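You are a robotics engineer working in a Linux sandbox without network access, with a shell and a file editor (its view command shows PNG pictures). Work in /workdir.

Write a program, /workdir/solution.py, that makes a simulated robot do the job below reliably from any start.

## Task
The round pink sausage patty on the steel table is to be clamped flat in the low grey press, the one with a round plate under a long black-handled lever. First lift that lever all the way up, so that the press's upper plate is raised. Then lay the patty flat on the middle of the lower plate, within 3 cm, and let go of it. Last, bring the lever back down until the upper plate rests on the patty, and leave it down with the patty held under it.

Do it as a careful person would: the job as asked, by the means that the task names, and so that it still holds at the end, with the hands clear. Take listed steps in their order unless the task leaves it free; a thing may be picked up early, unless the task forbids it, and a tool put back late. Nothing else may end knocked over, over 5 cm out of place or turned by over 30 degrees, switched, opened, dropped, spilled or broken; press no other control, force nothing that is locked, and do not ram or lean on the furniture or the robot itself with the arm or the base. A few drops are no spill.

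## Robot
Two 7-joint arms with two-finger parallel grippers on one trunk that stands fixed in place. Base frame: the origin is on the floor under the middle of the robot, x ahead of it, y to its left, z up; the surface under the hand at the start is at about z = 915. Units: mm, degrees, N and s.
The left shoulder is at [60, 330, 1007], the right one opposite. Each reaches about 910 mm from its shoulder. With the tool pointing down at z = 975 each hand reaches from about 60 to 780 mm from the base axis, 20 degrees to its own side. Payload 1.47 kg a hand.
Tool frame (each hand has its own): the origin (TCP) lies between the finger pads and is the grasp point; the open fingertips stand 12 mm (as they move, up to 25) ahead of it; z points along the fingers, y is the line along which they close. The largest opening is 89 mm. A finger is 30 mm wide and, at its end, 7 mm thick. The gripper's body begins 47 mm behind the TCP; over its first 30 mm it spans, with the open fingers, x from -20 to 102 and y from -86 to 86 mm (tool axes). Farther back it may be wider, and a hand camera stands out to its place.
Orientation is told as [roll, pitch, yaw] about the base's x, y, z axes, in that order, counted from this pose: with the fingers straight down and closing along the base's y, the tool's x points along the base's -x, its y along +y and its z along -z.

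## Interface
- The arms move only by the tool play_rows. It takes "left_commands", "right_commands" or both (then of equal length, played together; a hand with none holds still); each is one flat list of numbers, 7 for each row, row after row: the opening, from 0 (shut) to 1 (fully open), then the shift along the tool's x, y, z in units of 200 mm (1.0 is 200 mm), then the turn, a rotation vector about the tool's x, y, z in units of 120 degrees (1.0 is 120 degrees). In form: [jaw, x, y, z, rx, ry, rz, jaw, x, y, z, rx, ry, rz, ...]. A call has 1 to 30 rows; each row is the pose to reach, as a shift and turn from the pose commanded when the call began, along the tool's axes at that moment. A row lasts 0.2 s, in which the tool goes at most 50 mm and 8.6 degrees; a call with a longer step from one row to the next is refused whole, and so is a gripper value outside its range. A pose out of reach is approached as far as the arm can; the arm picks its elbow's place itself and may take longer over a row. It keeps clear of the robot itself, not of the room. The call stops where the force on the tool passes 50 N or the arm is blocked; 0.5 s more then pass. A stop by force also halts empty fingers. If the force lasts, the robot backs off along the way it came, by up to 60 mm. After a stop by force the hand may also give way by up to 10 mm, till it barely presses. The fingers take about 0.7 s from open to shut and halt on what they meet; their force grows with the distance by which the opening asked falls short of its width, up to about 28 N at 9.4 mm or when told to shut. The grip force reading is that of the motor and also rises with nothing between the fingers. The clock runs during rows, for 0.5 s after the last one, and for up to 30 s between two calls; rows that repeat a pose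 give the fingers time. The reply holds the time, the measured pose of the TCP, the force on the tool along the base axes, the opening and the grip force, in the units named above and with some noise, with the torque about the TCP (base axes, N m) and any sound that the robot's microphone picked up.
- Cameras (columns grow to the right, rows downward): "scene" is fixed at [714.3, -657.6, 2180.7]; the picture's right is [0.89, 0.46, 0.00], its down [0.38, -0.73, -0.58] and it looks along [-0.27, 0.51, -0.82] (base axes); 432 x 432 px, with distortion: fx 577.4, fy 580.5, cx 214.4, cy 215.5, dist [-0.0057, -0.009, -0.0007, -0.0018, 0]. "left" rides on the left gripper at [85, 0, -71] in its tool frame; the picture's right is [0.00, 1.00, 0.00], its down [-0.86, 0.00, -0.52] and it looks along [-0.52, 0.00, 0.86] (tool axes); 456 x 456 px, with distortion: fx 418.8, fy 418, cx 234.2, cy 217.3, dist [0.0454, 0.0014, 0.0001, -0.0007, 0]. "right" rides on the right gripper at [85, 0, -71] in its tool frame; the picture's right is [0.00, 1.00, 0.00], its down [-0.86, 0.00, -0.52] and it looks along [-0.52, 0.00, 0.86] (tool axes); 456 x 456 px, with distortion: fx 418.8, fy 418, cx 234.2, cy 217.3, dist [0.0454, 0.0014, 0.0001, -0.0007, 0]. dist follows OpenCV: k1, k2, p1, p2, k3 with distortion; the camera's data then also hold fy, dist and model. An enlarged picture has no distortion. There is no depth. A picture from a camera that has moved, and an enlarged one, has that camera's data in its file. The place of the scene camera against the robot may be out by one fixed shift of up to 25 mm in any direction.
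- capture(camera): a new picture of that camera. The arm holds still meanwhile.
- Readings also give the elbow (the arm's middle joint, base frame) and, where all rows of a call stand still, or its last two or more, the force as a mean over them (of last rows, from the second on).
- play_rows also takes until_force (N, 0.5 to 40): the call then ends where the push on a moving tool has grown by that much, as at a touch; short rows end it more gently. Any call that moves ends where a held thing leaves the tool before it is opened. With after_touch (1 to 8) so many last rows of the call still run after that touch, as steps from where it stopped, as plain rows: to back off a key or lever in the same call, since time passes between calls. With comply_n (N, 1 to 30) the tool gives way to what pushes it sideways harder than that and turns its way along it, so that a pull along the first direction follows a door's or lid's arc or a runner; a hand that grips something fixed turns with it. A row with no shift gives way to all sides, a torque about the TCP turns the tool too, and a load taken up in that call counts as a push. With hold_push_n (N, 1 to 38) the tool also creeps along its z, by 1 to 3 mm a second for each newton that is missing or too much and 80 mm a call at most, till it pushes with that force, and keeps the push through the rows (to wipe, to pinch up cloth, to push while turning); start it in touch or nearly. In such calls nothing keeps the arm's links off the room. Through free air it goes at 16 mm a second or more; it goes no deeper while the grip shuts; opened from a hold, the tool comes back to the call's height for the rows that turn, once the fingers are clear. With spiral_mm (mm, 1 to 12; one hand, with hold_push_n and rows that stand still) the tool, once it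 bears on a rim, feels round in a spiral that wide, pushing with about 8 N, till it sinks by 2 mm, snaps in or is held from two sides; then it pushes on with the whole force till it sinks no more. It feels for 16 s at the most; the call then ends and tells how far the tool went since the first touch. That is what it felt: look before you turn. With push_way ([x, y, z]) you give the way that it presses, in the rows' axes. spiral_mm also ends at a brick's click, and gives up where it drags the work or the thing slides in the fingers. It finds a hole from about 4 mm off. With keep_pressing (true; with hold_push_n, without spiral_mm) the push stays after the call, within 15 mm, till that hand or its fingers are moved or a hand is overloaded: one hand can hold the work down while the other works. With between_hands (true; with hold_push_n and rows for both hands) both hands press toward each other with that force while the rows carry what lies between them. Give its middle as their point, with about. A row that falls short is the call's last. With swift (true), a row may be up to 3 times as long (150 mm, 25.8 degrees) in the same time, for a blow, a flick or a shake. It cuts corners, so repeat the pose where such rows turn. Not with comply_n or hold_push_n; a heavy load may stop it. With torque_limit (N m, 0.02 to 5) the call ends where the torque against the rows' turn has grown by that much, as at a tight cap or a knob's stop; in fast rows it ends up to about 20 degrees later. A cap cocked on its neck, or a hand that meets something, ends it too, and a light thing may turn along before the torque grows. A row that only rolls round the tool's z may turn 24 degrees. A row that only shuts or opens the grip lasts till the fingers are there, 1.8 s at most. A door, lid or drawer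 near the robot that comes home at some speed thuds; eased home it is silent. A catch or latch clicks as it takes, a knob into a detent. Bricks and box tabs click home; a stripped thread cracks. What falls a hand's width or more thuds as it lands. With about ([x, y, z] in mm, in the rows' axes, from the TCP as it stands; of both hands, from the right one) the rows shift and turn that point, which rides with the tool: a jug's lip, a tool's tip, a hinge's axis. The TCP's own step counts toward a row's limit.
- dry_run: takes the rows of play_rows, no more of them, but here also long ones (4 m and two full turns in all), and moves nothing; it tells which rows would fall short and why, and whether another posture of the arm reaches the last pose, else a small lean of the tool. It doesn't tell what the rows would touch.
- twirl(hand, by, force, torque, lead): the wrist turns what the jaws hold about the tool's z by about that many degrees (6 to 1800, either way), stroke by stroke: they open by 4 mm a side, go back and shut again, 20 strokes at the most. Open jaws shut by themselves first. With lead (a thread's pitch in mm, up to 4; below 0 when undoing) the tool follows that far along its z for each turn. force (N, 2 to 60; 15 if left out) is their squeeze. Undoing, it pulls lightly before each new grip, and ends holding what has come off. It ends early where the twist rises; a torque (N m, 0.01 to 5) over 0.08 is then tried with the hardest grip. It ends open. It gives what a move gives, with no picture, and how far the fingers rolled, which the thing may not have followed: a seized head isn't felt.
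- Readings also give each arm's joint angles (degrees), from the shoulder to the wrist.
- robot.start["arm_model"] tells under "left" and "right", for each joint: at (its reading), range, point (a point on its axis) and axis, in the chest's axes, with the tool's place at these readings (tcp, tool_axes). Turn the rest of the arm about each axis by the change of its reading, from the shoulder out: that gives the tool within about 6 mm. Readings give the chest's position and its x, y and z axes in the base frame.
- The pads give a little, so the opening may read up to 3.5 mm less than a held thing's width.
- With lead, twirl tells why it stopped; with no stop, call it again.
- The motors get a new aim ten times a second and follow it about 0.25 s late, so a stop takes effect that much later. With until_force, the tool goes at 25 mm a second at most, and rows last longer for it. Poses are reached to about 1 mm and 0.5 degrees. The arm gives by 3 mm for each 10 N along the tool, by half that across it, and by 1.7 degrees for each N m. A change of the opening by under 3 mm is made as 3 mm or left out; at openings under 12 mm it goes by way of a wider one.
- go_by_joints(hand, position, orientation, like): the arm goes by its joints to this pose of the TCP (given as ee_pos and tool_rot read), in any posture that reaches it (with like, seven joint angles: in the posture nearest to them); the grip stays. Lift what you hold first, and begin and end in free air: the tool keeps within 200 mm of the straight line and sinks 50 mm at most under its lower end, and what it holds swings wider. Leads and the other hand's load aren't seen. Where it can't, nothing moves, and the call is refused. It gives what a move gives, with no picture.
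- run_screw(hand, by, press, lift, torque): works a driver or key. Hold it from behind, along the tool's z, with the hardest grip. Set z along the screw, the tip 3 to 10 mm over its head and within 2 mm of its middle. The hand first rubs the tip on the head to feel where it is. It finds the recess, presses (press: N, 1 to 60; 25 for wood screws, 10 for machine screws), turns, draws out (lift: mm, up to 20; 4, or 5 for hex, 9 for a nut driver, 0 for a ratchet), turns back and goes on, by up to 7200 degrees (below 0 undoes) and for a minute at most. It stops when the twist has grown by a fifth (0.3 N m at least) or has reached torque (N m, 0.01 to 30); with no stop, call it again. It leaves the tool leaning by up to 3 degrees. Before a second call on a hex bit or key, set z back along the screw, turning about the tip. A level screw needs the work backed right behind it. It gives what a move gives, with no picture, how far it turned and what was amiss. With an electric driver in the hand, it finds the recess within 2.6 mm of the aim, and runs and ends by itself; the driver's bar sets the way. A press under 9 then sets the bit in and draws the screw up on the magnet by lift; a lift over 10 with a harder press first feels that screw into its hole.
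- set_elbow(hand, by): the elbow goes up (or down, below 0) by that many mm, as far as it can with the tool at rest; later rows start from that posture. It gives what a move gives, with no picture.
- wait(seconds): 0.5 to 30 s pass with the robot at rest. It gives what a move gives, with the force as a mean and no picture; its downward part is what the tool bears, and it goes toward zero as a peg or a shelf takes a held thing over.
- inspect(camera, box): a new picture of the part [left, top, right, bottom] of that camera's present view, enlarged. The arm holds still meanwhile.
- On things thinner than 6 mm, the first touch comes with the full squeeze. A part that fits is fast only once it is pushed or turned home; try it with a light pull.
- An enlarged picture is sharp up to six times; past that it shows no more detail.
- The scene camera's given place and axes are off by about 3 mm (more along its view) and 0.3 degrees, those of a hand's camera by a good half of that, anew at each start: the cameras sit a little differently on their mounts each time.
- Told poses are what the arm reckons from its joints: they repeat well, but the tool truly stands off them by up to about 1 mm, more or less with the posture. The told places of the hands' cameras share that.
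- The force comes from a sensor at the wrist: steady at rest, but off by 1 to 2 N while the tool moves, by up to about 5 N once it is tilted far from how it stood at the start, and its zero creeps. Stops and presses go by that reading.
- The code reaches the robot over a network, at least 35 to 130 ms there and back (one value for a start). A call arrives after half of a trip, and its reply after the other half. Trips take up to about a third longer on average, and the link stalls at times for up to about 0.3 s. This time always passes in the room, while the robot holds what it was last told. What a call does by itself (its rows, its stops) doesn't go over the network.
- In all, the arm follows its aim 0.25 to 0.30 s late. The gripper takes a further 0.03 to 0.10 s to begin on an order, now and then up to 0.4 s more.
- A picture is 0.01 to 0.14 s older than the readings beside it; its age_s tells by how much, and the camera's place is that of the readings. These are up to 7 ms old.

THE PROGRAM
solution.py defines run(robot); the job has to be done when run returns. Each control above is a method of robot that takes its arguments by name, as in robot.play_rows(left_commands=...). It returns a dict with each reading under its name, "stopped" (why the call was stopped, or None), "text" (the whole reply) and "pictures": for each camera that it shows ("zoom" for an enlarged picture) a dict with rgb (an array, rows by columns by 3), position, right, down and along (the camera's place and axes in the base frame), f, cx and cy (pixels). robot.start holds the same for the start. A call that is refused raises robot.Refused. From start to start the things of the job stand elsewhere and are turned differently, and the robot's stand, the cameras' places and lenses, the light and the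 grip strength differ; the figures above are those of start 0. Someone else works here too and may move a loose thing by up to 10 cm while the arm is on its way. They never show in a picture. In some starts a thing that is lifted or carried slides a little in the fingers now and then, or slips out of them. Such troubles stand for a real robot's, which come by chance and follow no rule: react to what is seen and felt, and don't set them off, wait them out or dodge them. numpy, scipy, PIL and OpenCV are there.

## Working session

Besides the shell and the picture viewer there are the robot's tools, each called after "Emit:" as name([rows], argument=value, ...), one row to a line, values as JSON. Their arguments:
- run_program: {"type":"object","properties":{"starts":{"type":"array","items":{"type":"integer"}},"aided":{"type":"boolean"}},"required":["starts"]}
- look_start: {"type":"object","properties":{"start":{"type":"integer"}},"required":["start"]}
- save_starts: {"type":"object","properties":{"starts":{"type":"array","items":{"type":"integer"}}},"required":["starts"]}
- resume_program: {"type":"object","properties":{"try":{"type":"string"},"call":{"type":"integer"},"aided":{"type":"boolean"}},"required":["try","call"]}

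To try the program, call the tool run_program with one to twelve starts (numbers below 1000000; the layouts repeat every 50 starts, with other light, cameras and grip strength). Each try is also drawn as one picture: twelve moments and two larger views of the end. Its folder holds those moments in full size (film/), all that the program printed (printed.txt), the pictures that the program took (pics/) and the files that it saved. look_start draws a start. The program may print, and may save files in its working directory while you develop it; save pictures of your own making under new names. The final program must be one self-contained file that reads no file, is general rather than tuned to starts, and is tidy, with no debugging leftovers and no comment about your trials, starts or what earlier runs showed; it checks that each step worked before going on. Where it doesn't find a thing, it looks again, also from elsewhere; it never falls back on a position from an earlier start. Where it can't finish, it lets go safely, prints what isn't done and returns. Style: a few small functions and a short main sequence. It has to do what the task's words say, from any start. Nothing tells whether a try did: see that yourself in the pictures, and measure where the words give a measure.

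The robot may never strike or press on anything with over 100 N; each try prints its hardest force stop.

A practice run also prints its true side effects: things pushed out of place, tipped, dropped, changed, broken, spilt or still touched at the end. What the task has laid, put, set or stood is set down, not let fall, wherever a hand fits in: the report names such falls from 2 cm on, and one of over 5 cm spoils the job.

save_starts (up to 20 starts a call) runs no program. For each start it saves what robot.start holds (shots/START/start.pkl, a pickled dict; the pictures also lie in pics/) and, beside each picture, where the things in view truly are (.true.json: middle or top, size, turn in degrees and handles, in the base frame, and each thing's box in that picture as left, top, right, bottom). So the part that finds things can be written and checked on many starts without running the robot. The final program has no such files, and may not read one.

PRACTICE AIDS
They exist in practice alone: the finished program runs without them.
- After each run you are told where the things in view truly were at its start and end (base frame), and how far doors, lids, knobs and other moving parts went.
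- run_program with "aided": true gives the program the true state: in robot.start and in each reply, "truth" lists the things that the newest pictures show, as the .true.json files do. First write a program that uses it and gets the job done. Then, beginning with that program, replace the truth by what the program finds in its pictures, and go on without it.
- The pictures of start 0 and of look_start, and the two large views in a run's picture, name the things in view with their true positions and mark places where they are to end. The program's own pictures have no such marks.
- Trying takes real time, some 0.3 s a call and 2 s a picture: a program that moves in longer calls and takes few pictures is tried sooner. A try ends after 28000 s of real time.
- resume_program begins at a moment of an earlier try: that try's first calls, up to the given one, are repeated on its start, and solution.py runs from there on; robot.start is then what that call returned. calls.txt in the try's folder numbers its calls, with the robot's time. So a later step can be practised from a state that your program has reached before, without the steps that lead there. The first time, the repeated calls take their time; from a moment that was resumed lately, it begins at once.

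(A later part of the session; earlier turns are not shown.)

```bash
cd /workdir && cat build.sh && wc -l src/*.py && cat src/a_model.py src/b_vision.py
```

```text
#!/bin/sh
cd /workdir; cat src/a_model.py src/b_vision.py src/c_plan.py src/d_move.py src/e_job.py > solution.py
[ "$1" = final ] || cat dev/log.py >> solution.py
python3 -c "import ast;ast.parse(open('solution.py').read())"
  304 src/a_model.py
  188 src/b_vision.py
  223 src/c_plan.py
  117 src/d_move.py
  255 src/e_job.py
 1087 total
"""Raise the press's lever, lay the patty on the lower plate and clamp it there.

Lengths are in mm and angles in degrees. The press's own frame has its origin on the floor
under the hinge: u runs toward the handle, v along the hinge and z up.
"""
from collections import namedtuple

import cv2
import numpy as np
from scipy.ndimage import map_coordinates
from scipy.spatial.transform import Rotation

HANDS = ("left", "right")
OTHER = {"left": "right", "right": "left"}
TOOL_DOWN = np.diag([-1.0, 1.0, -1.0])
UP = np.array([0.0, 0.0, 1.0])
CAMERA_PLACE = np.array([85.0, 0.0, -71.0])
CAMERA_AXES = np.array([[0, 1, 0], [-0.857, 0, -0.516], [-0.516, 0, 0.857]])
JAW_OPEN, JAW_CLEAR, JAW_CAGE, JAW_PATTY = 89.0, 56.0, 30.0, 71.5
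PAD_MIDDLE = 6.0
PARKED = np.array([0.0, -55.0, 0.0, 80.0, 0.0, 135.0, 0.0])

TABLE, BASE_TOP, TABLE_FRONT = 915.0, 925.0, 320.0
WORK_MIDDLE = np.array([520.0, 0.0, TABLE])
PLATE, PLATE_RADIUS, NEAR_ENOUGH = np.array([80.0, 0.0, 930.0]), 72.0, 20.0
HINGE = np.array([0.0, 0.0, 962.0])
LEVER_REST, LEVER_UP, LEVER_ON_PATTY, LEVER_EMPTY = 5.0, 100.0, 1.0, -2.0
LEAST_FRICTION, HINGE_FRICTION, BEARING_TORQUE = 600.0, 9000.0, 2000.0
BAR_END, HANDLE_BEND, HANDLE_LENGTH, HANDLE_RADIUS = 233.0, 13.0, 130.0, 11.8
PATTY_RADIUS, PATTY_HEIGHT, TAPER, FRUIT_RADIUS = 38.5, 13.0, 0.095, 37.0
RELAYS = [(u, v, TABLE) for u, v in ((-70, 170), (60, -140), (30, 165), (-65, -150), (200, -140), (200, 150))]
LOOKOUTS = [(u, v, TABLE) for u, v in
            ((20, -200), (-130, -380), (220, -170), (180, 130), (-100, 130), (240, -450), (-230, -120))]

rng = np.random.default_rng(0)


class Trouble(Exception):
    """A step that could not be done."""


# ---------------------------------------------------------------- shapes

def turn(axis, degrees):
    """Rotation matrices about "x", "y" or "z", one for each angle."""
    angles = np.asarray(degrees, float)
    vectors = np.radians(angles).reshape(-1, 1) * np.eye(3)["xyz".index(axis)]
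    return Rotation.from_rotvec(vectors).as_matrix().reshape(angles.shape + (3, 3))


def spin(rotation):
    """The rotation vector of a rotation matrix."""
    return Rotation.from_matrix(rotation).as_rotvec(degrees=True)


def unit(vectors):
    return vectors / np.linalg.norm(vectors, axis=-1, keepdims=True)


def block(u, v, z):
    """A solid is its middle, half sizes, slope and rounding; this one spans three ranges."""
    low, high = np.transpose([u, v, z])
    return (*(low + high) / 2, *(high - low) / 2, 0, 0)


def rod(a, b, radius, half_width=0):
    """A rounded solid from a to b, which have the same v."""
    along = np.subtract(b, a)
    slope = np.arctan2(along[2], along[0])
    return (*np.add(a, b) / 2, np.linalg.norm(along) / 2, half_width, 0, slope, radius)


BASES = [block((-42, 171), (v - 75, v + 75), (TABLE, BASE_TOP)) for v in (0, -420, 341)]
TABLE_TOP = [block((-385, TABLE_FRONT), (-1500, 640), (700, TABLE))]
BENCH = [
    # the press's hinge
    block((-32, 16), (-33, 33), (925, 979)),
    # the citrus press
    block((-28, 28), (-452, -388), (925, 1152)),
    block((28, 142), (-470, -370), (1035, 1086)),
    rod((12, -420, 1175), (-2, -420, 1245), 14, 26),
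    rod((0, -420, 1132), (-45, -420, 1375), 15),
    rod((-45, -420, 1375), (-95, -420, 1490), 17),
    # the can opener
    block((-30, 10), (320, 362), (925, 1255)),
    block((-35, 122), (303, 378), (1105, 1172)),
    block((35, 66), (312, 450), (1172, 1345)),
    # the tray, the tins, the glass, and the appliances past the citrus press
    block((-356, -120), (-285, 45), (915, 940)),
    block((-275, -205), (-235, -5), (940, 958)),
    block((-308, -228), (265, 441), (915, 1030)),
    block((180, 260), (-630, -550), (915, 1002)),
    block((-385, -290), (-1500, -450), (915, 1050)),
    block((-290, 0), (-1500, -600), (915, 1400)),
    block((0, 320), (-1500, -640), (915, 1000)),
]


def on_lever(angle, along, above=0.0, v=0.0):
    """The place, in the press's frame, of a point that rides on the lever."""
    c, s = np.cos(np.radians(angle)), np.sin(np.radians(angle))
    parts = np.broadcast_arrays(along * c - above * s, v, along * s + above * c)
    return HINGE + np.stack(parts, -1)


def on_handle(angle, along):
    bend = np.radians(HANDLE_BEND)
    return on_lever(angle, BAR_END + along * np.cos(bend), along * np.sin(bend))


def lever_solids(angle):
    return [rod(HINGE, on_handle(angle, 0), 13, 3),
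            rod(on_handle(angle, 0), on_handle(angle, HANDLE_LENGTH - 6), HANDLE_RADIUS),
            rod(on_lever(angle, 47, -14), on_lever(angle, 113, -14), 8, 33)]


def distance(points, solids):
    """How far each point is from the nearest solid, up to 120 mm."""
    u, v, z = points.reshape(-1, 3).T.astype(np.float32, order="C")
    low, high = np.array([[w.min(), w.max()] for w in (u, v, z)]).T
    nearest = np.full(len(u), 120, np.float32)
    for solid in np.array(solids, np.float32):
        middle, half, slope, rounding = solid[:3], solid[3:6], solid[6], solid[7]
        span = (np.linalg.norm(half) if slope else half) + rounding + 120
        if (middle - span > high).any() or (middle + span < low).any():
            continue
        du, dv, dz = u - middle[0], v - middle[1], z - middle[2]
        if slope:
            du, dz = du * np.cos(slope) + dz * np.sin(slope), dz * np.cos(slope) - du * np.sin(slope)
        out = [np.maximum(np.abs(d) - h, 0) for d, h in zip((du, dv, dz), half)]
        nearest = np.minimum(nearest, np.sqrt(out[0] ** 2 + out[1] ** 2 + out[2] ** 2) - rounding)
    return nearest.reshape(points.shape[:-1])


def rest_height(places):
    """How high a patty's middle lies there: on the table, a base or the lower plate, or across an edge."""
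    off_base = distance(places * [1, 1, 0] + TABLE * UP, BASES)
    off_plate = np.linalg.norm((places - PLATE)[..., :2], axis=-1) - PLATE_RADIUS
    return np.maximum(np.interp(off_base, [15, PATTY_RADIUS], [BASE_TOP, TABLE]),
                      np.interp(off_plate, [15, PATTY_RADIUS], [PLATE[2], TABLE]))


class Press:
    """Where the press stands, and what is known to lie around it."""

    def __init__(self, x, y, yaw):
        self.stand = np.array([x, y, yaw])
        self.origin, self.axes = np.array([x, y, 0.0]), turn("z", yaw)
        self.angle, self.friction = LEVER_REST, HINGE_FRICTION
        self.fruit, self.patty, self.vain_pinches, self.doubt = [], None, [], 0

    def to_base(self, points):
        return self.origin + np.asarray(points) @ self.axes.T

    def to_own(self, points):
        return (np.asarray(points) - self.origin) @ self.axes

    def solids(self, angle=None):
        fruit = [rod(p, p, FRUIT_RADIUS + 2) for p in map(self.to_own, self.fruit)]
        patty = [] if self.patty is None else [(*self.to_own(self.patty), *[PATTY_RADIUS] * 2, PATTY_HEIGHT, 0, 0)]
        return BENCH + fruit + patty + lever_solids(self.angle if angle is None else angle)


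# ---------------------------------------------------------------- the robot's body

# link, place from the shoulder with all joints at zero (y counts outward), radius
ARM_BALLS = np.array([
    (0, 0, 0, -200, 58), (0, 0, 0, -110, 58), (1, 0, 0, -20, 62), (2, 0, -78, 10, 52),
    (2, 0, -72, 100, 52), (2, 0, 0, 130, 52), (2, 0, 0, 190, 52), (3, 25, 0, 245, 56),
    (3, 52, 0, 293, 58), (4, 45, 62, 300, 52), (4, 0, 55, 375, 52), (4, -25, 0, 410, 50),
    (5, -25, 0, 475, 48), (5, -25, 15, 535, 52), (5, -25, 35, 590, 52), (5, -25, 30, 635, 56),
    (6, -35, -10, 635, 50), (6, -70, 0, 635, 48), (6, -101, 0, 612, 42), (6, -101, 0, 665, 42)], float)
BALL_KILOS, HAND_KILOS = {5: 1.9, 8: 1.6, 11: 1.7, 14: 1.3, 19: 1.3}, 1.1
GRAVITY = -9.81 * UP
JOINT_TORQUES = 1000 * np.array([48.5, 48.5, 29, 29, 29, 19, 19])
FINGER_BALLS = 14


def fingertip(opening):
    """How far the fingertips stand ahead of the TCP."""
    return np.sqrt(55 ** 2 - (opening / 2 - 9) ** 2) - 30


def hand_balls(opening):
    """Balls that cover the gripper, fingers first: place, radius and the gap each should keep."""
    half, tip = opening / 2, fingertip(opening)
    fingers = [(x, half + 3.5, max(tip, fingertip(JAW_PATTY)) - 4.5, 4.5, 7) for x in (-11, 0, 11)]
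    fingers += [(x, half + 7, tip - back, 8.5, 7) for x in (-7.5, 7.5) for back in (17, 31)]
    body = [(0, half + out, tip - back, 13, 15) for out, back in ((14, 47), (26, 62), (36, 76))]
    body += [(0, 28, -68, 26, 18), (0, 22, -100, 33, 18), (0, 12, -135, 39, 18)]
    middle = [(0, 0, -68, 24, 18), (0, 0, -170, 48, 20), (-42, 0, -93, 22, 15),
              (-42, 0, -110, 22, 15), (93, 0, -82, 21, 18), (65, 0, -105, 12, 18)]
    mirror = np.array([1, -1, 1, 1, 1])
    return np.vstack([fingers, fingers * mirror, body, body * mirror, middle])


def carried(points, place, axes):
    """Points of the tool's frame in the base frame, for many poses at once."""
    return place[..., None, :] + points @ np.swapaxes(axes, -1, -2)


class Arm:
    """Kinematics of one arm, for many postures at once."""

    def __init__(self, start, hand):
        model = start["arm_model"][hand]
        chest, origin = np.array(start["chest axes"]), np.array(start["chest position"])
        self.at, self.limits = np.array(model["at"]), np.array(model["range"]).T
        self.points = np.array(model["point"]) @ chest + origin
        self.axes = unit(np.array(model["axis"]) @ chest)
        self.tcp = np.array(model["tcp"]) @ chest + origin
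        self.tool = Rotation.from_matrix((np.array(model["tool_axes"]) @ chest).T).as_matrix()
        self.shoulder = self.points[0]
        self.link = ARM_BALLS[:, 0].astype(int)
        upright = self.shoulder + ARM_BALLS[:, 1:4] * [1, np.sign(self.shoulder[1]), 1]
        turns, shifts = (part[0, self.link] for part in self.links(np.zeros((1, 7))))
        self.ball_places = np.einsum("bji,bj->bi", turns, upright - shifts)

    def links(self, q):
        """Each link's turn and shift from where it was at the start."""
        turns, shifts = [np.tile(np.eye(3), (len(q), 1, 1))], [np.zeros((len(q), 3))]
        for point, axis, angle in zip(self.points, self.axes, np.radians(q - self.at).T):
            cross, angle = np.cross(np.eye(3), axis), angle[:, None, None]
            joint = np.eye(3) + np.sin(angle) * cross + (1 - np.cos(angle)) * (cross @ cross)
            turns.append(turns[-1] @ joint)
            shifts.append(shifts[-1] + (turns[-2] - turns[-1]) @ point)
        return np.stack(turns, 1), np.stack(shifts, 1)

    def pose(self, q):
        """The tool's place and axes, and the places of the balls that cover the arm."""
        turns, shifts = self.links(q)
        balls = np.einsum("nbij,bj->nbi", turns[:, self.link], self.ball_places) + shifts[:, self.link]
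        return turns[:, 7] @ self.tcp + shifts[:, 7], turns[:, 7] @ self.tool, balls

    def joints(self, q):
        """The tool's place and axes, and each joint's place and axis."""
        turns, shifts = self.links(q)
        points = np.einsum("njab,jb->nja", turns[:, :7], self.points) + shifts[:, :7]
        spins = np.einsum("njab,jb->nja", turns[:, :7], self.axes)
        return turns[:, 7] @ self.tcp + shifts[:, 7], turns[:, 7] @ self.tool, points, spins

    def strength(self, q, force):
        """How many times a force on the tool the joints could bear, on top of the arm's own weight."""
        tcp, tool, points, spins = self.joints(q)

        def torques(at, push, link=7):
            return (np.cross(at[:, None] - points, push[..., None, :]) * spins).sum(2) * (np.arange(7) < link)

        balls = self.pose(q)[2]
        weight = torques(tcp - 110 * tool[..., 2], HAND_KILOS * GRAVITY)
        weight += sum(torques(balls[:, i], kilos * GRAVITY, self.link[i]) for i, kilos in BALL_KILOS.items())
        load = torques(tcp, force)
        return ((JOINT_TORQUES - weight * np.sign(load)) / np.maximum(np.abs(load), 1)).min(1)

    def solve(self, q, place, axes, rounds):
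        """Postures that reach the poses with the least joint motion from q, and how far they miss."""
        for _ in range(rounds):
            tcp, tool, points, spins = self.joints(q)
            effect = np.concatenate([np.cross(spins, tcp[:, None] - points) / 300, spins], 2)
            error = np.c_[(place - tcp) / 300, np.cross(tool, axes, axis=1).sum(2) / 2]
            weight = np.swapaxes(effect, 1, 2) @ effect + 1e-3 * np.eye(6)
            step = np.degrees(effect @ np.linalg.solve(weight, error[..., None]))[..., 0]
            q = np.clip(q + step / np.maximum(1, np.abs(step).max(1, keepdims=True) / 30), *self.limits)
        return q, np.linalg.norm(place - tcp, axis=1) + 100 * np.linalg.norm(tool - axes, axis=(1, 2))

    def spare_reach(self, place, axes):
        """How much farther the wrist could be stretched at these poses."""
        offset = place - 247 * axes[..., 2] - self.shoulder
        along = (offset * axes[..., 2]).sum(-1)
        across = np.sqrt(np.maximum((offset ** 2).sum(-1) - along ** 2, 0))
        return 646 - np.hypot(along, across - 76)


class Space:
    """What one arm has to keep clear of. Room is 1 where all gaps are as wide as wanted, 0 at a touch."""

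    def __init__(self, press, arm, other, other_q, opening, least_gap=0.0):
        self.press, self.arm, self.hand = press, arm, hand_balls(opening)
        self.gaps = np.maximum(self.hand[:, 4], least_gap)
        self.graze = np.outer(self.gaps < 10, 6 * UP)
        place, axes, balls = other.pose(other_q[None])
        hand = carried(np.array([[0, 0, -40], [0, 0, -130], [80, 0, -85]]), place, axes)
        places = press.to_own(np.r_[balls[0], hand[0]])
        self.robot = [rod(p, p, r) for p, r in zip(places, np.r_[ARM_BALLS[:, 4], 90, 65, 35])]
        self.robot += [rod(*press.to_own([[0, 0, 700], [0, 0, 1600]]), 32),
                       rod(*press.to_own([[0, 0, 1660], [0, 0, 1900]]), 130)]

    def hand_room(self, place, axes, angle=None):
        balls = self.press.to_own(carried(self.hand[:, :3], place, axes))
        above = balls[..., 2:] - self.hand[:, 3:4] > BASE_TOP + 1
        gaps = np.minimum.reduce([distance(balls + self.graze, TABLE_TOP), distance(balls + self.graze * above, BASES),
                                  distance(balls, self.press.solids(angle) + self.robot)])
        return ((gaps - self.hand[:, 3]) / self.gaps).min(1)

    def arm_room(self, q, angle=None):
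        place, axes, balls = self.arm.pose(q)
        moving, radius = balls[:, 3:], ARM_BALLS[3:, 4]
        gaps = distance(self.press.to_own(moving), self.press.solids(angle) + self.robot + BASES + TABLE_TOP)
        x, y, z = np.moveaxis(moving, -1, 0)
        gaps = np.minimum.reduce([gaps, x + 330, 780 - np.abs(y), z - 760]) - radius
        body = self.hand[FINGER_BALLS - 1:]
        apart = np.linalg.norm(carried(body[:, :3], place, axes)[:, :, None] - balls[:, None, :14], axis=3)
        own = (apart - body[:, 3, None] - ARM_BALLS[:14, 4]).min((1, 2))
        return np.minimum(gaps.min(1), own) / 40


# ---------------------------------------------------------------- seeing

def project(picture, points):
    """Row and column at which a picture shows points of the base frame."""
    frame = np.array([picture["right"], picture["down"], picture["along"]])
    x, y, depth = np.moveaxis((points - picture["position"]) @ frame.T, -1, 0)
    x, y = x / np.maximum(depth, 1), y / np.maximum(depth, 1)
    k1, k2, p1, p2 = picture.get("dist", np.zeros(4))[:4]
    square = np.minimum(x * x + y * y, 1)
    gain = 1 + (k1 + k2 * square) * square + 2 * (p1 * y + p2 * x)
    return np.array([picture["cy"] + picture.get("fy", picture["f"]) * (y * gain + p1 * square),
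                     picture["cx"] + picture["f"] * (x * gain + p2 * square)])


def sample(image, pixels):
    return map_coordinates(image, pixels, order=1)


def blur(image, picture, place, size):
    """The image smoothed over a length that is measured at the given place."""
    pixels = size * picture["f"] / np.linalg.norm(place - picture["position"])
    return cv2.GaussianBlur(image, (0, 0), max(pixels, 0.7))


def brightness(picture):
    return np.log(picture["rgb"].max(2).astype(np.float32) + 20)


def pinkness(picture):
    red, green, blue = np.moveaxis(picture["rgb"].astype(np.float32), 2, 0)
    usual = np.interp(red, [40, 140, 230, 255], [22, 60, 60, 36])
    pink = (red - green - 0.8 * (green - blue)) / usual
    not_brown = (blue + 14 - 0.42 * red) / 6
    return ((pink - 0.2) / 0.6).clip(0, 1) * not_brown.clip(0, 1)


def orangeness(picture):
    red, green, blue = np.moveaxis(picture["rgb"].astype(np.float32), 2, 0)
    return ((red - blue) / (red + 40) / 0.3 - 1).clip(0, 1) * (green > blue)


def grid(*ranges):
    return np.stack(np.meshgrid(*ranges, indexing="ij"), -1).reshape(-1, len(ranges))


def ring(radius, count):
    return turn("z", np.arange(count) * 360 / count) @ [radius, 0, 0]


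def posed(stands, points):
    """Points of the press's frame in the base frame, for rows of the press's x, y and yaw."""
    return carried(points, stands * [1, 1, 0], turn("z", stands[:, 2]))


def edge_match(picture, image, places, ways):
    """How well the image's edges run along the given ways at these places."""
    pixels = project(picture, places)
    along = project(picture, places + unit(ways)) - pixels
    along /= np.maximum(np.hypot(*along), 1e-6)
    slope = [sample(part, pixels) for part in np.gradient(image)]
    across = np.abs(slope[0] * along[1] - slope[1] * along[0])
    lengthwise = np.abs(slope[0] * along[0] + slope[1] * along[1])
    return (np.sqrt(across) - np.sqrt(lengthwise)).mean(-1)


def rod_match(picture, image, axis):
    """How well the image shows both sides of a part of the lever, given as points on its axis."""
    way = axis[..., -1:, :] - axis[..., :1, :]
    across = HANDLE_RADIUS * unit(np.cross(way, axis - picture["position"]))
    return edge_match(picture, image, np.concatenate([axis + across, axis - across], -2), way)


def lever_axes(angle):
    return on_lever(angle, np.linspace(50, 220, 8)), on_handle(angle, np.linspace(10, 120, 8))


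def press_match(picture, image, stands):
    """How well the image shows the closed press at each stand; every part of it has to show."""
    corners = np.array([[-41, -74.5, 0], [169, -74.5, 0], [169, 74.5, 0], [-41, 74.5, 0]]) + BASE_TOP * UP
    sides = np.roll(corners, 1, 0) - corners
    outline = (corners + np.linspace(0.07, 0.93, 8)[:, None, None] * sides).reshape(-1, 3)
    rim, turned = ring(PLATE_RADIUS, 24), stands * [0, 0, 1]
    parts = [edge_match(picture, image, posed(stands, outline), posed(turned, np.tile(sides, (8, 1)))),
             edge_match(picture, image, posed(stands, PLATE + rim), posed(turned, np.cross(UP, rim)))]
    parts += [rod_match(picture, image, posed(stands, axis)) for axis in lever_axes(LEVER_REST)]
    return np.sqrt(np.maximum(parts, 0)).mean(0) ** 2


def press_guesses(picture):
    """Stands at which a dark handle would lie at the end of a brighter bar."""
    handle = on_handle(LEVER_REST, np.array([65, 15, 115]))
    bar = on_lever(LEVER_REST, np.array([218, 170, 120, 60]), 8)
    image = blur(brightness(picture), picture, WORK_MIDDLE, 3)
    spots = grid(np.arange(50, 1150, 6), np.arange(-600, 600, 6), [handle[0, 2]])
    level = sample(image, project(picture, spots))
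    spots = spots[(level > 0) & (level < np.percentile(level[level > 0], 45))]
    found = []
    for yaw in np.arange(0, 360, 1.5):
        shifts = (np.r_[handle, bar] - handle[0]) @ turn("z", yaw).T
        level = sample(image, project(picture, spots[:, None] + shifts))
        contrast = np.minimum(np.median(level[:, 3:], 1) - level[:, :3].max(1), level[:, 3] - level[:, 1])
        hinges = spots[(contrast > 0.65) & (level.min(1) > 0), :2] - turn("z", yaw)[:2, 0] * handle[0, 0]
        hinges = hinges[(hinges[:, 0] > 250) & (np.hypot(*hinges.T) < 950)]
        found.append(np.c_[hinges, np.full(len(hinges), yaw)])
    return np.concatenate(found)


def fit_press(picture, stands):
    """The press that matches best at or near the given stands, or None if it doesn't show."""
    if not len(stands):
        return None
    for size in (4, 4, 2.5, 2.5, 1.5, 1, 1):
        image = blur(brightness(picture), picture, WORK_MIDDLE, size)
        batches = np.array_split(stands, len(stands) // 2000 + 1)
        match = np.concatenate([press_match(picture, image, batch) for batch in batches])
        best = stands[np.argsort(-match)[:12]]
        steps = rng.normal(0, 0.6 * size, (480, 3)) * [1, 1, 0.3]
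        steps[:, :2] -= 120 * np.radians(steps[:, 2:]) * turn("z", best[0, 2])[:2, 1]
        stands = np.r_[best, np.tile(best, (40, 1)) + steps]
    return Press(*best[0]) if match.max() > 0.13 else None


def lever_angle(picture, press):
    """The angle at which a picture shows the lever, or None."""
    angles = np.arange(-4, 108, 0.5)
    image = blur(brightness(picture), picture, WORK_MIDDLE, 2.5)
    bar, handle = (press.to_base(axis) for axis in lever_axes(angles[:, None]))
    light, dark = (np.median(sample(image, project(picture, axis)), 1) for axis in (bar, handle))
    match = (rod_match(picture, image, bar) + rod_match(picture, image, handle)) * (light > dark) * (dark > 0)
    return angles[match.argmax()] if match.max() > 0.2 else None


def disc_steps(picture, image, centres, radius, height, width):
    """How far the image steps down along the outline of a tapered disc that stands at each centre.

    On the near side the step may lie past the disc's mirror image in the steel."""
    out, sight = ring(1, 36), picture["position"] - centres
    lean = ((sight @ out.T - radius) * height / sight[:, 2:] / (TAPER * radius))[..., None]
    foot, to_top = centres[:, None] + radius * out, height * UP - TAPER * radius * out
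    rim = foot + to_top * (lean < -1)
    mirrored = rim + to_top * [1, 1, -1] * (lean > 1)
    deep, inner, outer, past = (sample(image, project(picture, places + d * out))
                                for places, d in ((rim, -14), (rim, -width), (rim, width), (mirrored, width)))
    return (np.minimum(inner, deep + 0.15) - (outer + past) / 2).clip(0.05, 0.7)


def find_disc(picture, image, centres, radius, height):
    """The best place for a disc, at or near the given centres, and the share of its outline that shows."""
    fill = sample(blur(image, picture, centres.mean(0), 15), project(picture, centres))
    centres = centres[fill >= min(0.1, fill.max())]
    for width in (5, 3, 2, 2):
        smooth = blur(image, picture, centres.mean(0), width / 2)
        best = centres[disc_steps(picture, smooth, centres, radius, height, width).sum(1).argmax()]
        centres = best + grid(*[np.linspace(-1, 1, 13) * width] * 2, [0])
    return best, (disc_steps(picture, smooth, best[None], radius, height, 4) > 0.3).mean()


def on_bench(press, near=WORK_MIDDLE, within=1000):
    """Places on the table, and on the press's base and lower plate, at which a thing may lie."""
    own = grid(np.arange(-370, TABLE_FRONT, 4), np.arange(-640, 640, 4), [TABLE])
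    own[:, 2] = rest_height(own)
    places = press.to_base(own)
    return places[(places[:, 0] < 950) & (np.linalg.norm(places - near, axis=1) < within)]


def apart_from(places, spots, gap):
    for spot in spots:
        places = places[np.linalg.norm(places - spot, axis=1) > gap]
    return places


def find_patty(picture, places, least=0.5):
    """The middle of the patty's underside, if the picture shows it at or near one of the places."""
    place, shown = find_disc(picture, pinkness(picture), places, PATTY_RADIUS, PATTY_HEIGHT)
    return place if shown >= least else None


def note_fruit(picture, press):
    """Enter the orange halves among the press's surroundings, as far as the picture shows them."""
    places, image = on_bench(press), orangeness(picture)
    for _ in range(3):
        place, shown = find_disc(picture, image, places, FRUIT_RADIUS, FRUIT_RADIUS / 3)
        places = apart_from(places, [place], 1.8 * FRUIT_RADIUS)
        sight = place + np.arange(5, 700, 10)[:, None] * unit(picture["position"] - place)
        if shown > 0.5 and distance(press.to_own(sight), BENCH + BASES).min() > 4:
            press.fruit = [old for old in press.fruit if np.linalg.norm(old - place) > FRUIT_RADIUS] + [place]
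```

```bash
cd /workdir && cat src/c_plan.py
```

```text
# ---------------------------------------------------------------- planning

# A task turns rows of choices (numbers from 0 to 1) into ways: tool poses, the force on the tool at
# each of them, the room that only the task can judge, a cost, and the lever's angle at each pose.
Task = namedtuple("Task", "ways size opening least_gap", defaults=[0.0])
Ways = namedtuple("Ways", "places axes forces room cost angles")
Plan = namedtuple("Plan", "score room hand opening choice q places axes")
Move = namedtuple("Move", "task goal plan")
HOPELESS, LEAST_ROOM = -0.6, 0.15
# ever harder searches, each with the room that makes the next one needless
EFFORTS = ((1, 0.9), (4, 0.7), (6, 0.55), (6, 0.4), (6, 0.0))


def between(low, high, share):
    return low + (high - low) * share


def screen(space, ways):
    """The ways, with the room that the gripper and the arm's length leave on each."""
    reach = space.arm.spare_reach(ways.places, ways.axes).min(1)
    room = np.minimum(ways.room, reach / np.where(reach > 0, 20, 60)).clip(max=1)
    for k, angle in enumerate(ways.angles):
        live = np.flatnonzero(room > HOPELESS)
        if len(live):
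            room[live] = np.minimum(room[live], space.hand_room(ways.places[live, k], ways.axes[live, k], angle))
    return ways._replace(room=room)


def rate(space, ways, q, rounds):
    """Follow each way from the posture nearest to q: the least room on it, and its first posture."""
    arm, room = space.arm, ways.room.copy()
    first = arm.solve(q, ways.places[:, 0], ways.axes[:, 0], rounds)[0]
    q = first.copy()
    for k, angle in enumerate(ways.angles):
        live = np.flatnonzero(room > HOPELESS)
        if not len(live):
            break
        solved, miss = arm.solve(q[live], ways.places[live, k], ways.axes[live, k], 5)
        jump = np.abs(solved - q[live]).max(1)
        spare = np.minimum(solved - arm.limits[0], arm.limits[1] - solved).min(1)
        strength = np.interp(arm.strength(solved, ways.forces[live, k]), [0.35, 1, 1.4], [0, 0.92, 1])
        room[live] = np.minimum.reduce([room[live], space.arm_room(solved, angle), (spare - 10) / 14,
                                        (4 - miss) / 2, (60 - jump) / 20, strength])
        q[live] = solved
    return room, first


def merit(room, cost):
    return np.minimum(room, room / (1 + cost))


def search(hand, space, task, q_now, effort):
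    """The best way found for one hand: random choices first, then choices near the best ones."""
    choices, seeds, found = rng.random((4000 * effort, task.size)), None, []
    for spread in np.geomspace(0.14, 0.015, 4 * effort):
        ways = screen(space, task.ways(choices))
        order = np.argsort(rng.random(len(choices)) * 0.3 - merit(ways.room, ways.cost))
        picks = np.repeat(order[:100 * effort], 5) if seeds is None else order[:250]
        q = rng.uniform([-80, -50, -70, 40, -120, 0, -150], [80, 50, 70, 140, 120, 140, 150], (len(picks), 7))
        if seeds is not None:
            q = seeds[picks] + rng.normal(0, 5 + 120 * spread, q.shape)
        tried = Ways(*(part[picks] for part in ways[:-1]), ways.angles)
        room, q = rate(space, tried, q, 18 if seeds is None else 8)
        score = merit(room, tried.cost + np.abs(q - q_now).sum(1) / 4000)
        found += [Plan(score[i], room[i], hand, task.opening, choices[picks[i]], q[i], tried.places[i], tried.axes[i])
                  for i in np.argsort(-score)[:8]]
        found = sorted(found, key=lambda plan: -plan.score)[:8]
        if found[0].room <= HOPELESS:
            break
        choices = np.repeat([plan.choice for plan in found], 50, 0)
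        choices = (choices + rng.normal(0, spread, choices.shape) * rng.exponential(1, choices.shape)).clip(0, 1)
        seeds = np.repeat([plan.q for plan in found], 50, 0)
    return found[0]


def joint_route(space, q_from, q_to, straight):
    """Corner postures of a short and free path between two postures, or None."""
    def rooms(q):
        place, axes, _ = space.arm.pose(q)
        return np.minimum(space.hand_room(place, axes), space.arm_room(q)), place

    shares = np.linspace(0, 3, 46)
    blend = np.maximum(0, 1 - np.abs(shares[:, None] - np.arange(4)))
    ends = rooms(np.array([q_from, q_to]))[0]
    wanted = np.minimum(1.3, np.minimum(ends[0] + 1.5 * shares, ends[1] + 1.5 * (3 - shares)) - 0.15)
    best = np.linspace(q_from, q_to, 4)[None]
    if not straight:
        best[0, 1:3] += rng.normal(0, 15, (2, 7))
    for spread in (0, 15, 35, 20, 50, 25, 15, 35, 10, 15, 6, 10, 4):
        routes = np.tile(best, (12 if spread else 1, 1, 1))
        routes[len(best):, 1:3] += rng.normal(0, spread, (len(routes) - len(best), 2, 7))
        routes[:, 1:3] = routes[:, 1:3].clip(space.arm.limits[0] + 12, space.arm.limits[1] - 12)
        room, place = rooms((blend @ routes).reshape(-1, 7))
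        room, place = room.reshape(len(routes), -1), place.reshape(len(routes), -1, 3)
        short = np.maximum(wanted - room, 0)
        length = np.linalg.norm(np.diff(place, axis=1), axis=2).sum(1) + np.abs(np.diff(routes, axis=1)).sum((1, 2))
        order = np.argsort((short + 4 * short ** 2).sum(1) + length / 1000)
        best = routes[order[:8]]
        if not spread and not short.any():
            break
    return best[0] if (room[order[0]] >= np.minimum(wanted, 0.5) - 0.1).all() else None


def split_route(corners):
    """Postures along a route, near enough to each other for the arm to keep to it."""
    return np.concatenate([np.linspace(a, b, int(np.abs(b - a).max() / 35) + 2)[1:]
                           for a, b in zip(corners, corners[1:])])


def view_task(press, target):
    """Ways to point a hand's camera at a place from above."""
    def ways(choices):
        heading, lean, roll, far = choices.T
        camera = turn("z", 360 * heading) @ turn("y", 40 * lean) @ turn("z", 360 * roll) @ TOOL_DOWN
        axes = camera @ Rotation.from_matrix(CAMERA_AXES).as_matrix()
        places = target - between(360, 460, far)[:, None] * camera[:, :, 2] - axes @ CAMERA_PLACE
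        cost = 0.3 * lean + 0.1 * far
        return Ways(places[:, None], axes[:, None], 0 * places[:, None], np.ones_like(cost), cost, [press.angle])
    return Task(ways, 4, JAW_OPEN, 45 + press.doubt)


def cage_poses(press, choices, angles):
    """Tool poses with one finger on each face of the handle, at these angles of the lever."""
    side, flip, along, slant_a, slant_b, roll_a, roll_b = choices.T[..., None]
    shares = angles / LEVER_UP
    slant = between(-60, 60, between(slant_a, slant_b, shares))
    roll = between(-32, 32, between(roll_a, roll_b, shares))
    crosswise = turn("x", 90 + 180 * (side > 0.5)) @ turn("z", 180 * (flip > 0.5))
    axes = press.axes @ turn("y", -angles - HANDLE_BEND) @ turn("x", roll) @ turn("z", slant) @ crosswise
    places = press.to_base(on_handle(angles, between(28, HANDLE_LENGTH - 30, along)))
    return places - PAD_MIDDLE * axes[..., 2], axes


def lever_task(press, goal):
    """Ways to come up to the handle, swing it to the goal angle and leave it."""
    angles = between(press.angle, goal, np.r_[0, 0, np.linspace(0, 1, 11), 1, 1])
    back = np.r_[90, 45, np.zeros(11), 45, 90]

    def ways(choices):
        places, axes = cage_poses(press, choices, angles)
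        rolls = (2 * choices[:, 5:7] - 1) ** 2
        slants = (2 * choices[:, 3:5] - 1) ** 2
        cost = 0.5 * (1 - choices[:, 2]) + 0.2 * rolls.sum(1) + 0.08 * slants.sum(1)
        onward = np.cross(places - press.to_base(HINGE), press.axes[:, 1]) * np.sign(goal - press.angle)
        forces = -HINGE_FRICTION * onward / (onward ** 2).sum(2, keepdims=True) * (back == 0)[:, None]
        return Ways(places - back[:, None] * axes[..., 2], axes, forces, np.ones_like(cost), cost, angles)
    return Task(ways, 7, JAW_CLEAR)


# the stages of moving the patty: how far along its track it is, and how far the hand stands off
HOVER, NEAR, GRASP, LIFTED, OVER, LAID = 0, 1, 2, 3, 11, 12
SHARES = np.r_[0, 0, 0, np.linspace(0, 1, 9), 1, 1, 1]
STAND_OFF = np.r_[85, 35, np.zeros(11), 40, 85]


def on_patty(track, tilt, yaws, opening):
    """Tool poses that come up to a track of the patty, follow it with the fingertips just over it, and leave."""
    lean = np.radians(np.maximum(np.abs(tilt), 0.01))
    toward, tilted = np.where(tilt < 0, -1.0, 1.0), turn("y", tilt) @ TOOL_DOWN
    overlap = (np.minimum(9 / np.tan(lean), 30 * np.cos(lean)) - 9 * np.tan(lean)) / 2
    corner = np.stack([-15 * toward, 0 * tilt, np.full_like(tilt, fingertip(opening))], -1)
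    offset = np.outer(toward * overlap, [1, 0, 0]) + 2 * UP - np.einsum("nij,nj->ni", tilted, corner)
    heading = turn("z", yaws)
    axes = heading @ tilted[:, None]
    return track + np.einsum("ntij,nj->nti", heading, offset) - STAND_OFF[:, None] * axes[..., 2], axes


def judge_track(press, track):
    """The room for the patty on each track, and a cost for passing over things that it could slip onto."""
    own = press.to_own(track[:, LIFTED + 1:OVER])
    rim = own[:, :, None] + ring(PATTY_RADIUS - 6, 12) + 6 * UP
    gap = np.minimum(distance(rim, press.solids()).min(2) - 6, TABLE_FRONT - 15 - own[..., 0])
    overhang = 1 - distance(own * [1, 1, 0] + BASE_TOP * UP, press.solids()) / PATTY_RADIUS
    return gap.min(1) / 8, 2 * overhang.clip(0).mean(1)


def judge_pinch(press, patty, closing):
    """Less room along a line on which the fingers have come up empty, and a cost for closing along a slope."""
    left, right = (rest_height(press.to_own(patty + side * closing)) for side in (-25, 25))
    repeats = sum(1 + (np.abs(closing @ line) > 0.97) for place, line in press.vain_pinches
                  if np.linalg.norm(place - patty) < 12)
    return 0.65 ** repeats, np.abs(left - right) / 5


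def carry_task(press, patty, goal):
    """Ways to pinch the patty by its rim, carry it flat and low to the goal or just beside it, and leave it."""
    def ways(choices):
        tilt, yaw, swing, high, bow_x, bow_y, aside, side = choices.T
        tilt, swing = between(-52, 52, tilt), between(-130, 130, swing)
        bow = np.c_[between(-170, 170, bow_x), between(-170, 170, bow_y), 0 * high]
        aside = np.maximum(2 * aside - 1, 0)
        end = goal + 14 * aside[:, None] * turn("z", 360 * side)[:, :, 0]
        track = between(patty, end[:, None], SHARES[:, None]) + bow[:, None] * (4 * SHARES * (1 - SHARES))[:, None]
        track[:, LIFTED:OVER + 1, 2] = TABLE + between(27, 45, high)[:, None]
        places, axes = on_patty(track, tilt, between(-200, 200, yaw)[:, None] + np.outer(swing, SHARES), JAW_PATTY)
        room, cost = judge_track(press, track)
        pinch_room, pinch_cost = judge_pinch(press, patty, axes[:, GRASP, :, 1])
        cost += pinch_cost + 0.12 * high + 0.3 * aside
        cost += 0.4 * (tilt / 50) ** 2 + 0.1 * (swing / 130) ** 2 + np.linalg.norm(bow, axis=1) / 1500
        return Ways(places, axes, 0 * places, np.minimum(room, pinch_room), cost, [press.angle] * len(SHARES))
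    return Task(ways, 8, JAW_OPEN)


def slide_task(press, patty, goal):
    """Ways to set the fingertips on the patty and draw it along the table to the goal."""
    def ways(choices):
        tilt, yaws = between(-52, 52, choices[:, 0]), between(-200, 200, choices[:, 1:]) + 0 * SHARES
        track = between(patty, goal, SHARES[:, None]) + (PATTY_HEIGHT - 5) * UP
        places, axes = on_patty(track, tilt, yaws, JAW_CAGE)
        return Ways(places, axes, 0 * places, np.ones_like(tilt), 0.3 * (tilt / 50) ** 2, [press.angle] * len(SHARES))
    return Task(ways, 2, JAW_CAGE)


def slide_spots(press, patty):
    """Spots to which the patty can slide freely, the most open ones first."""
    spots = patty + np.r_[ring(70, 12), ring(130, 12)]
    own = press.to_own(np.linspace(patty, spots, 9))
    gap = distance(own + 6 * UP, press.solids() + BASES).clip(max=PATTY_RADIUS + 8)
    free = (gap.min(0) > gap[0] - 2) & (own[-1, :, 0] < TABLE_FRONT - 70)
    cost = np.linalg.norm(spots - WORK_MIDDLE, axis=1) / 6 - distance(own[-1] + 90 * UP, press.solids())
    return spots[free][np.argsort(cost[free])]
```

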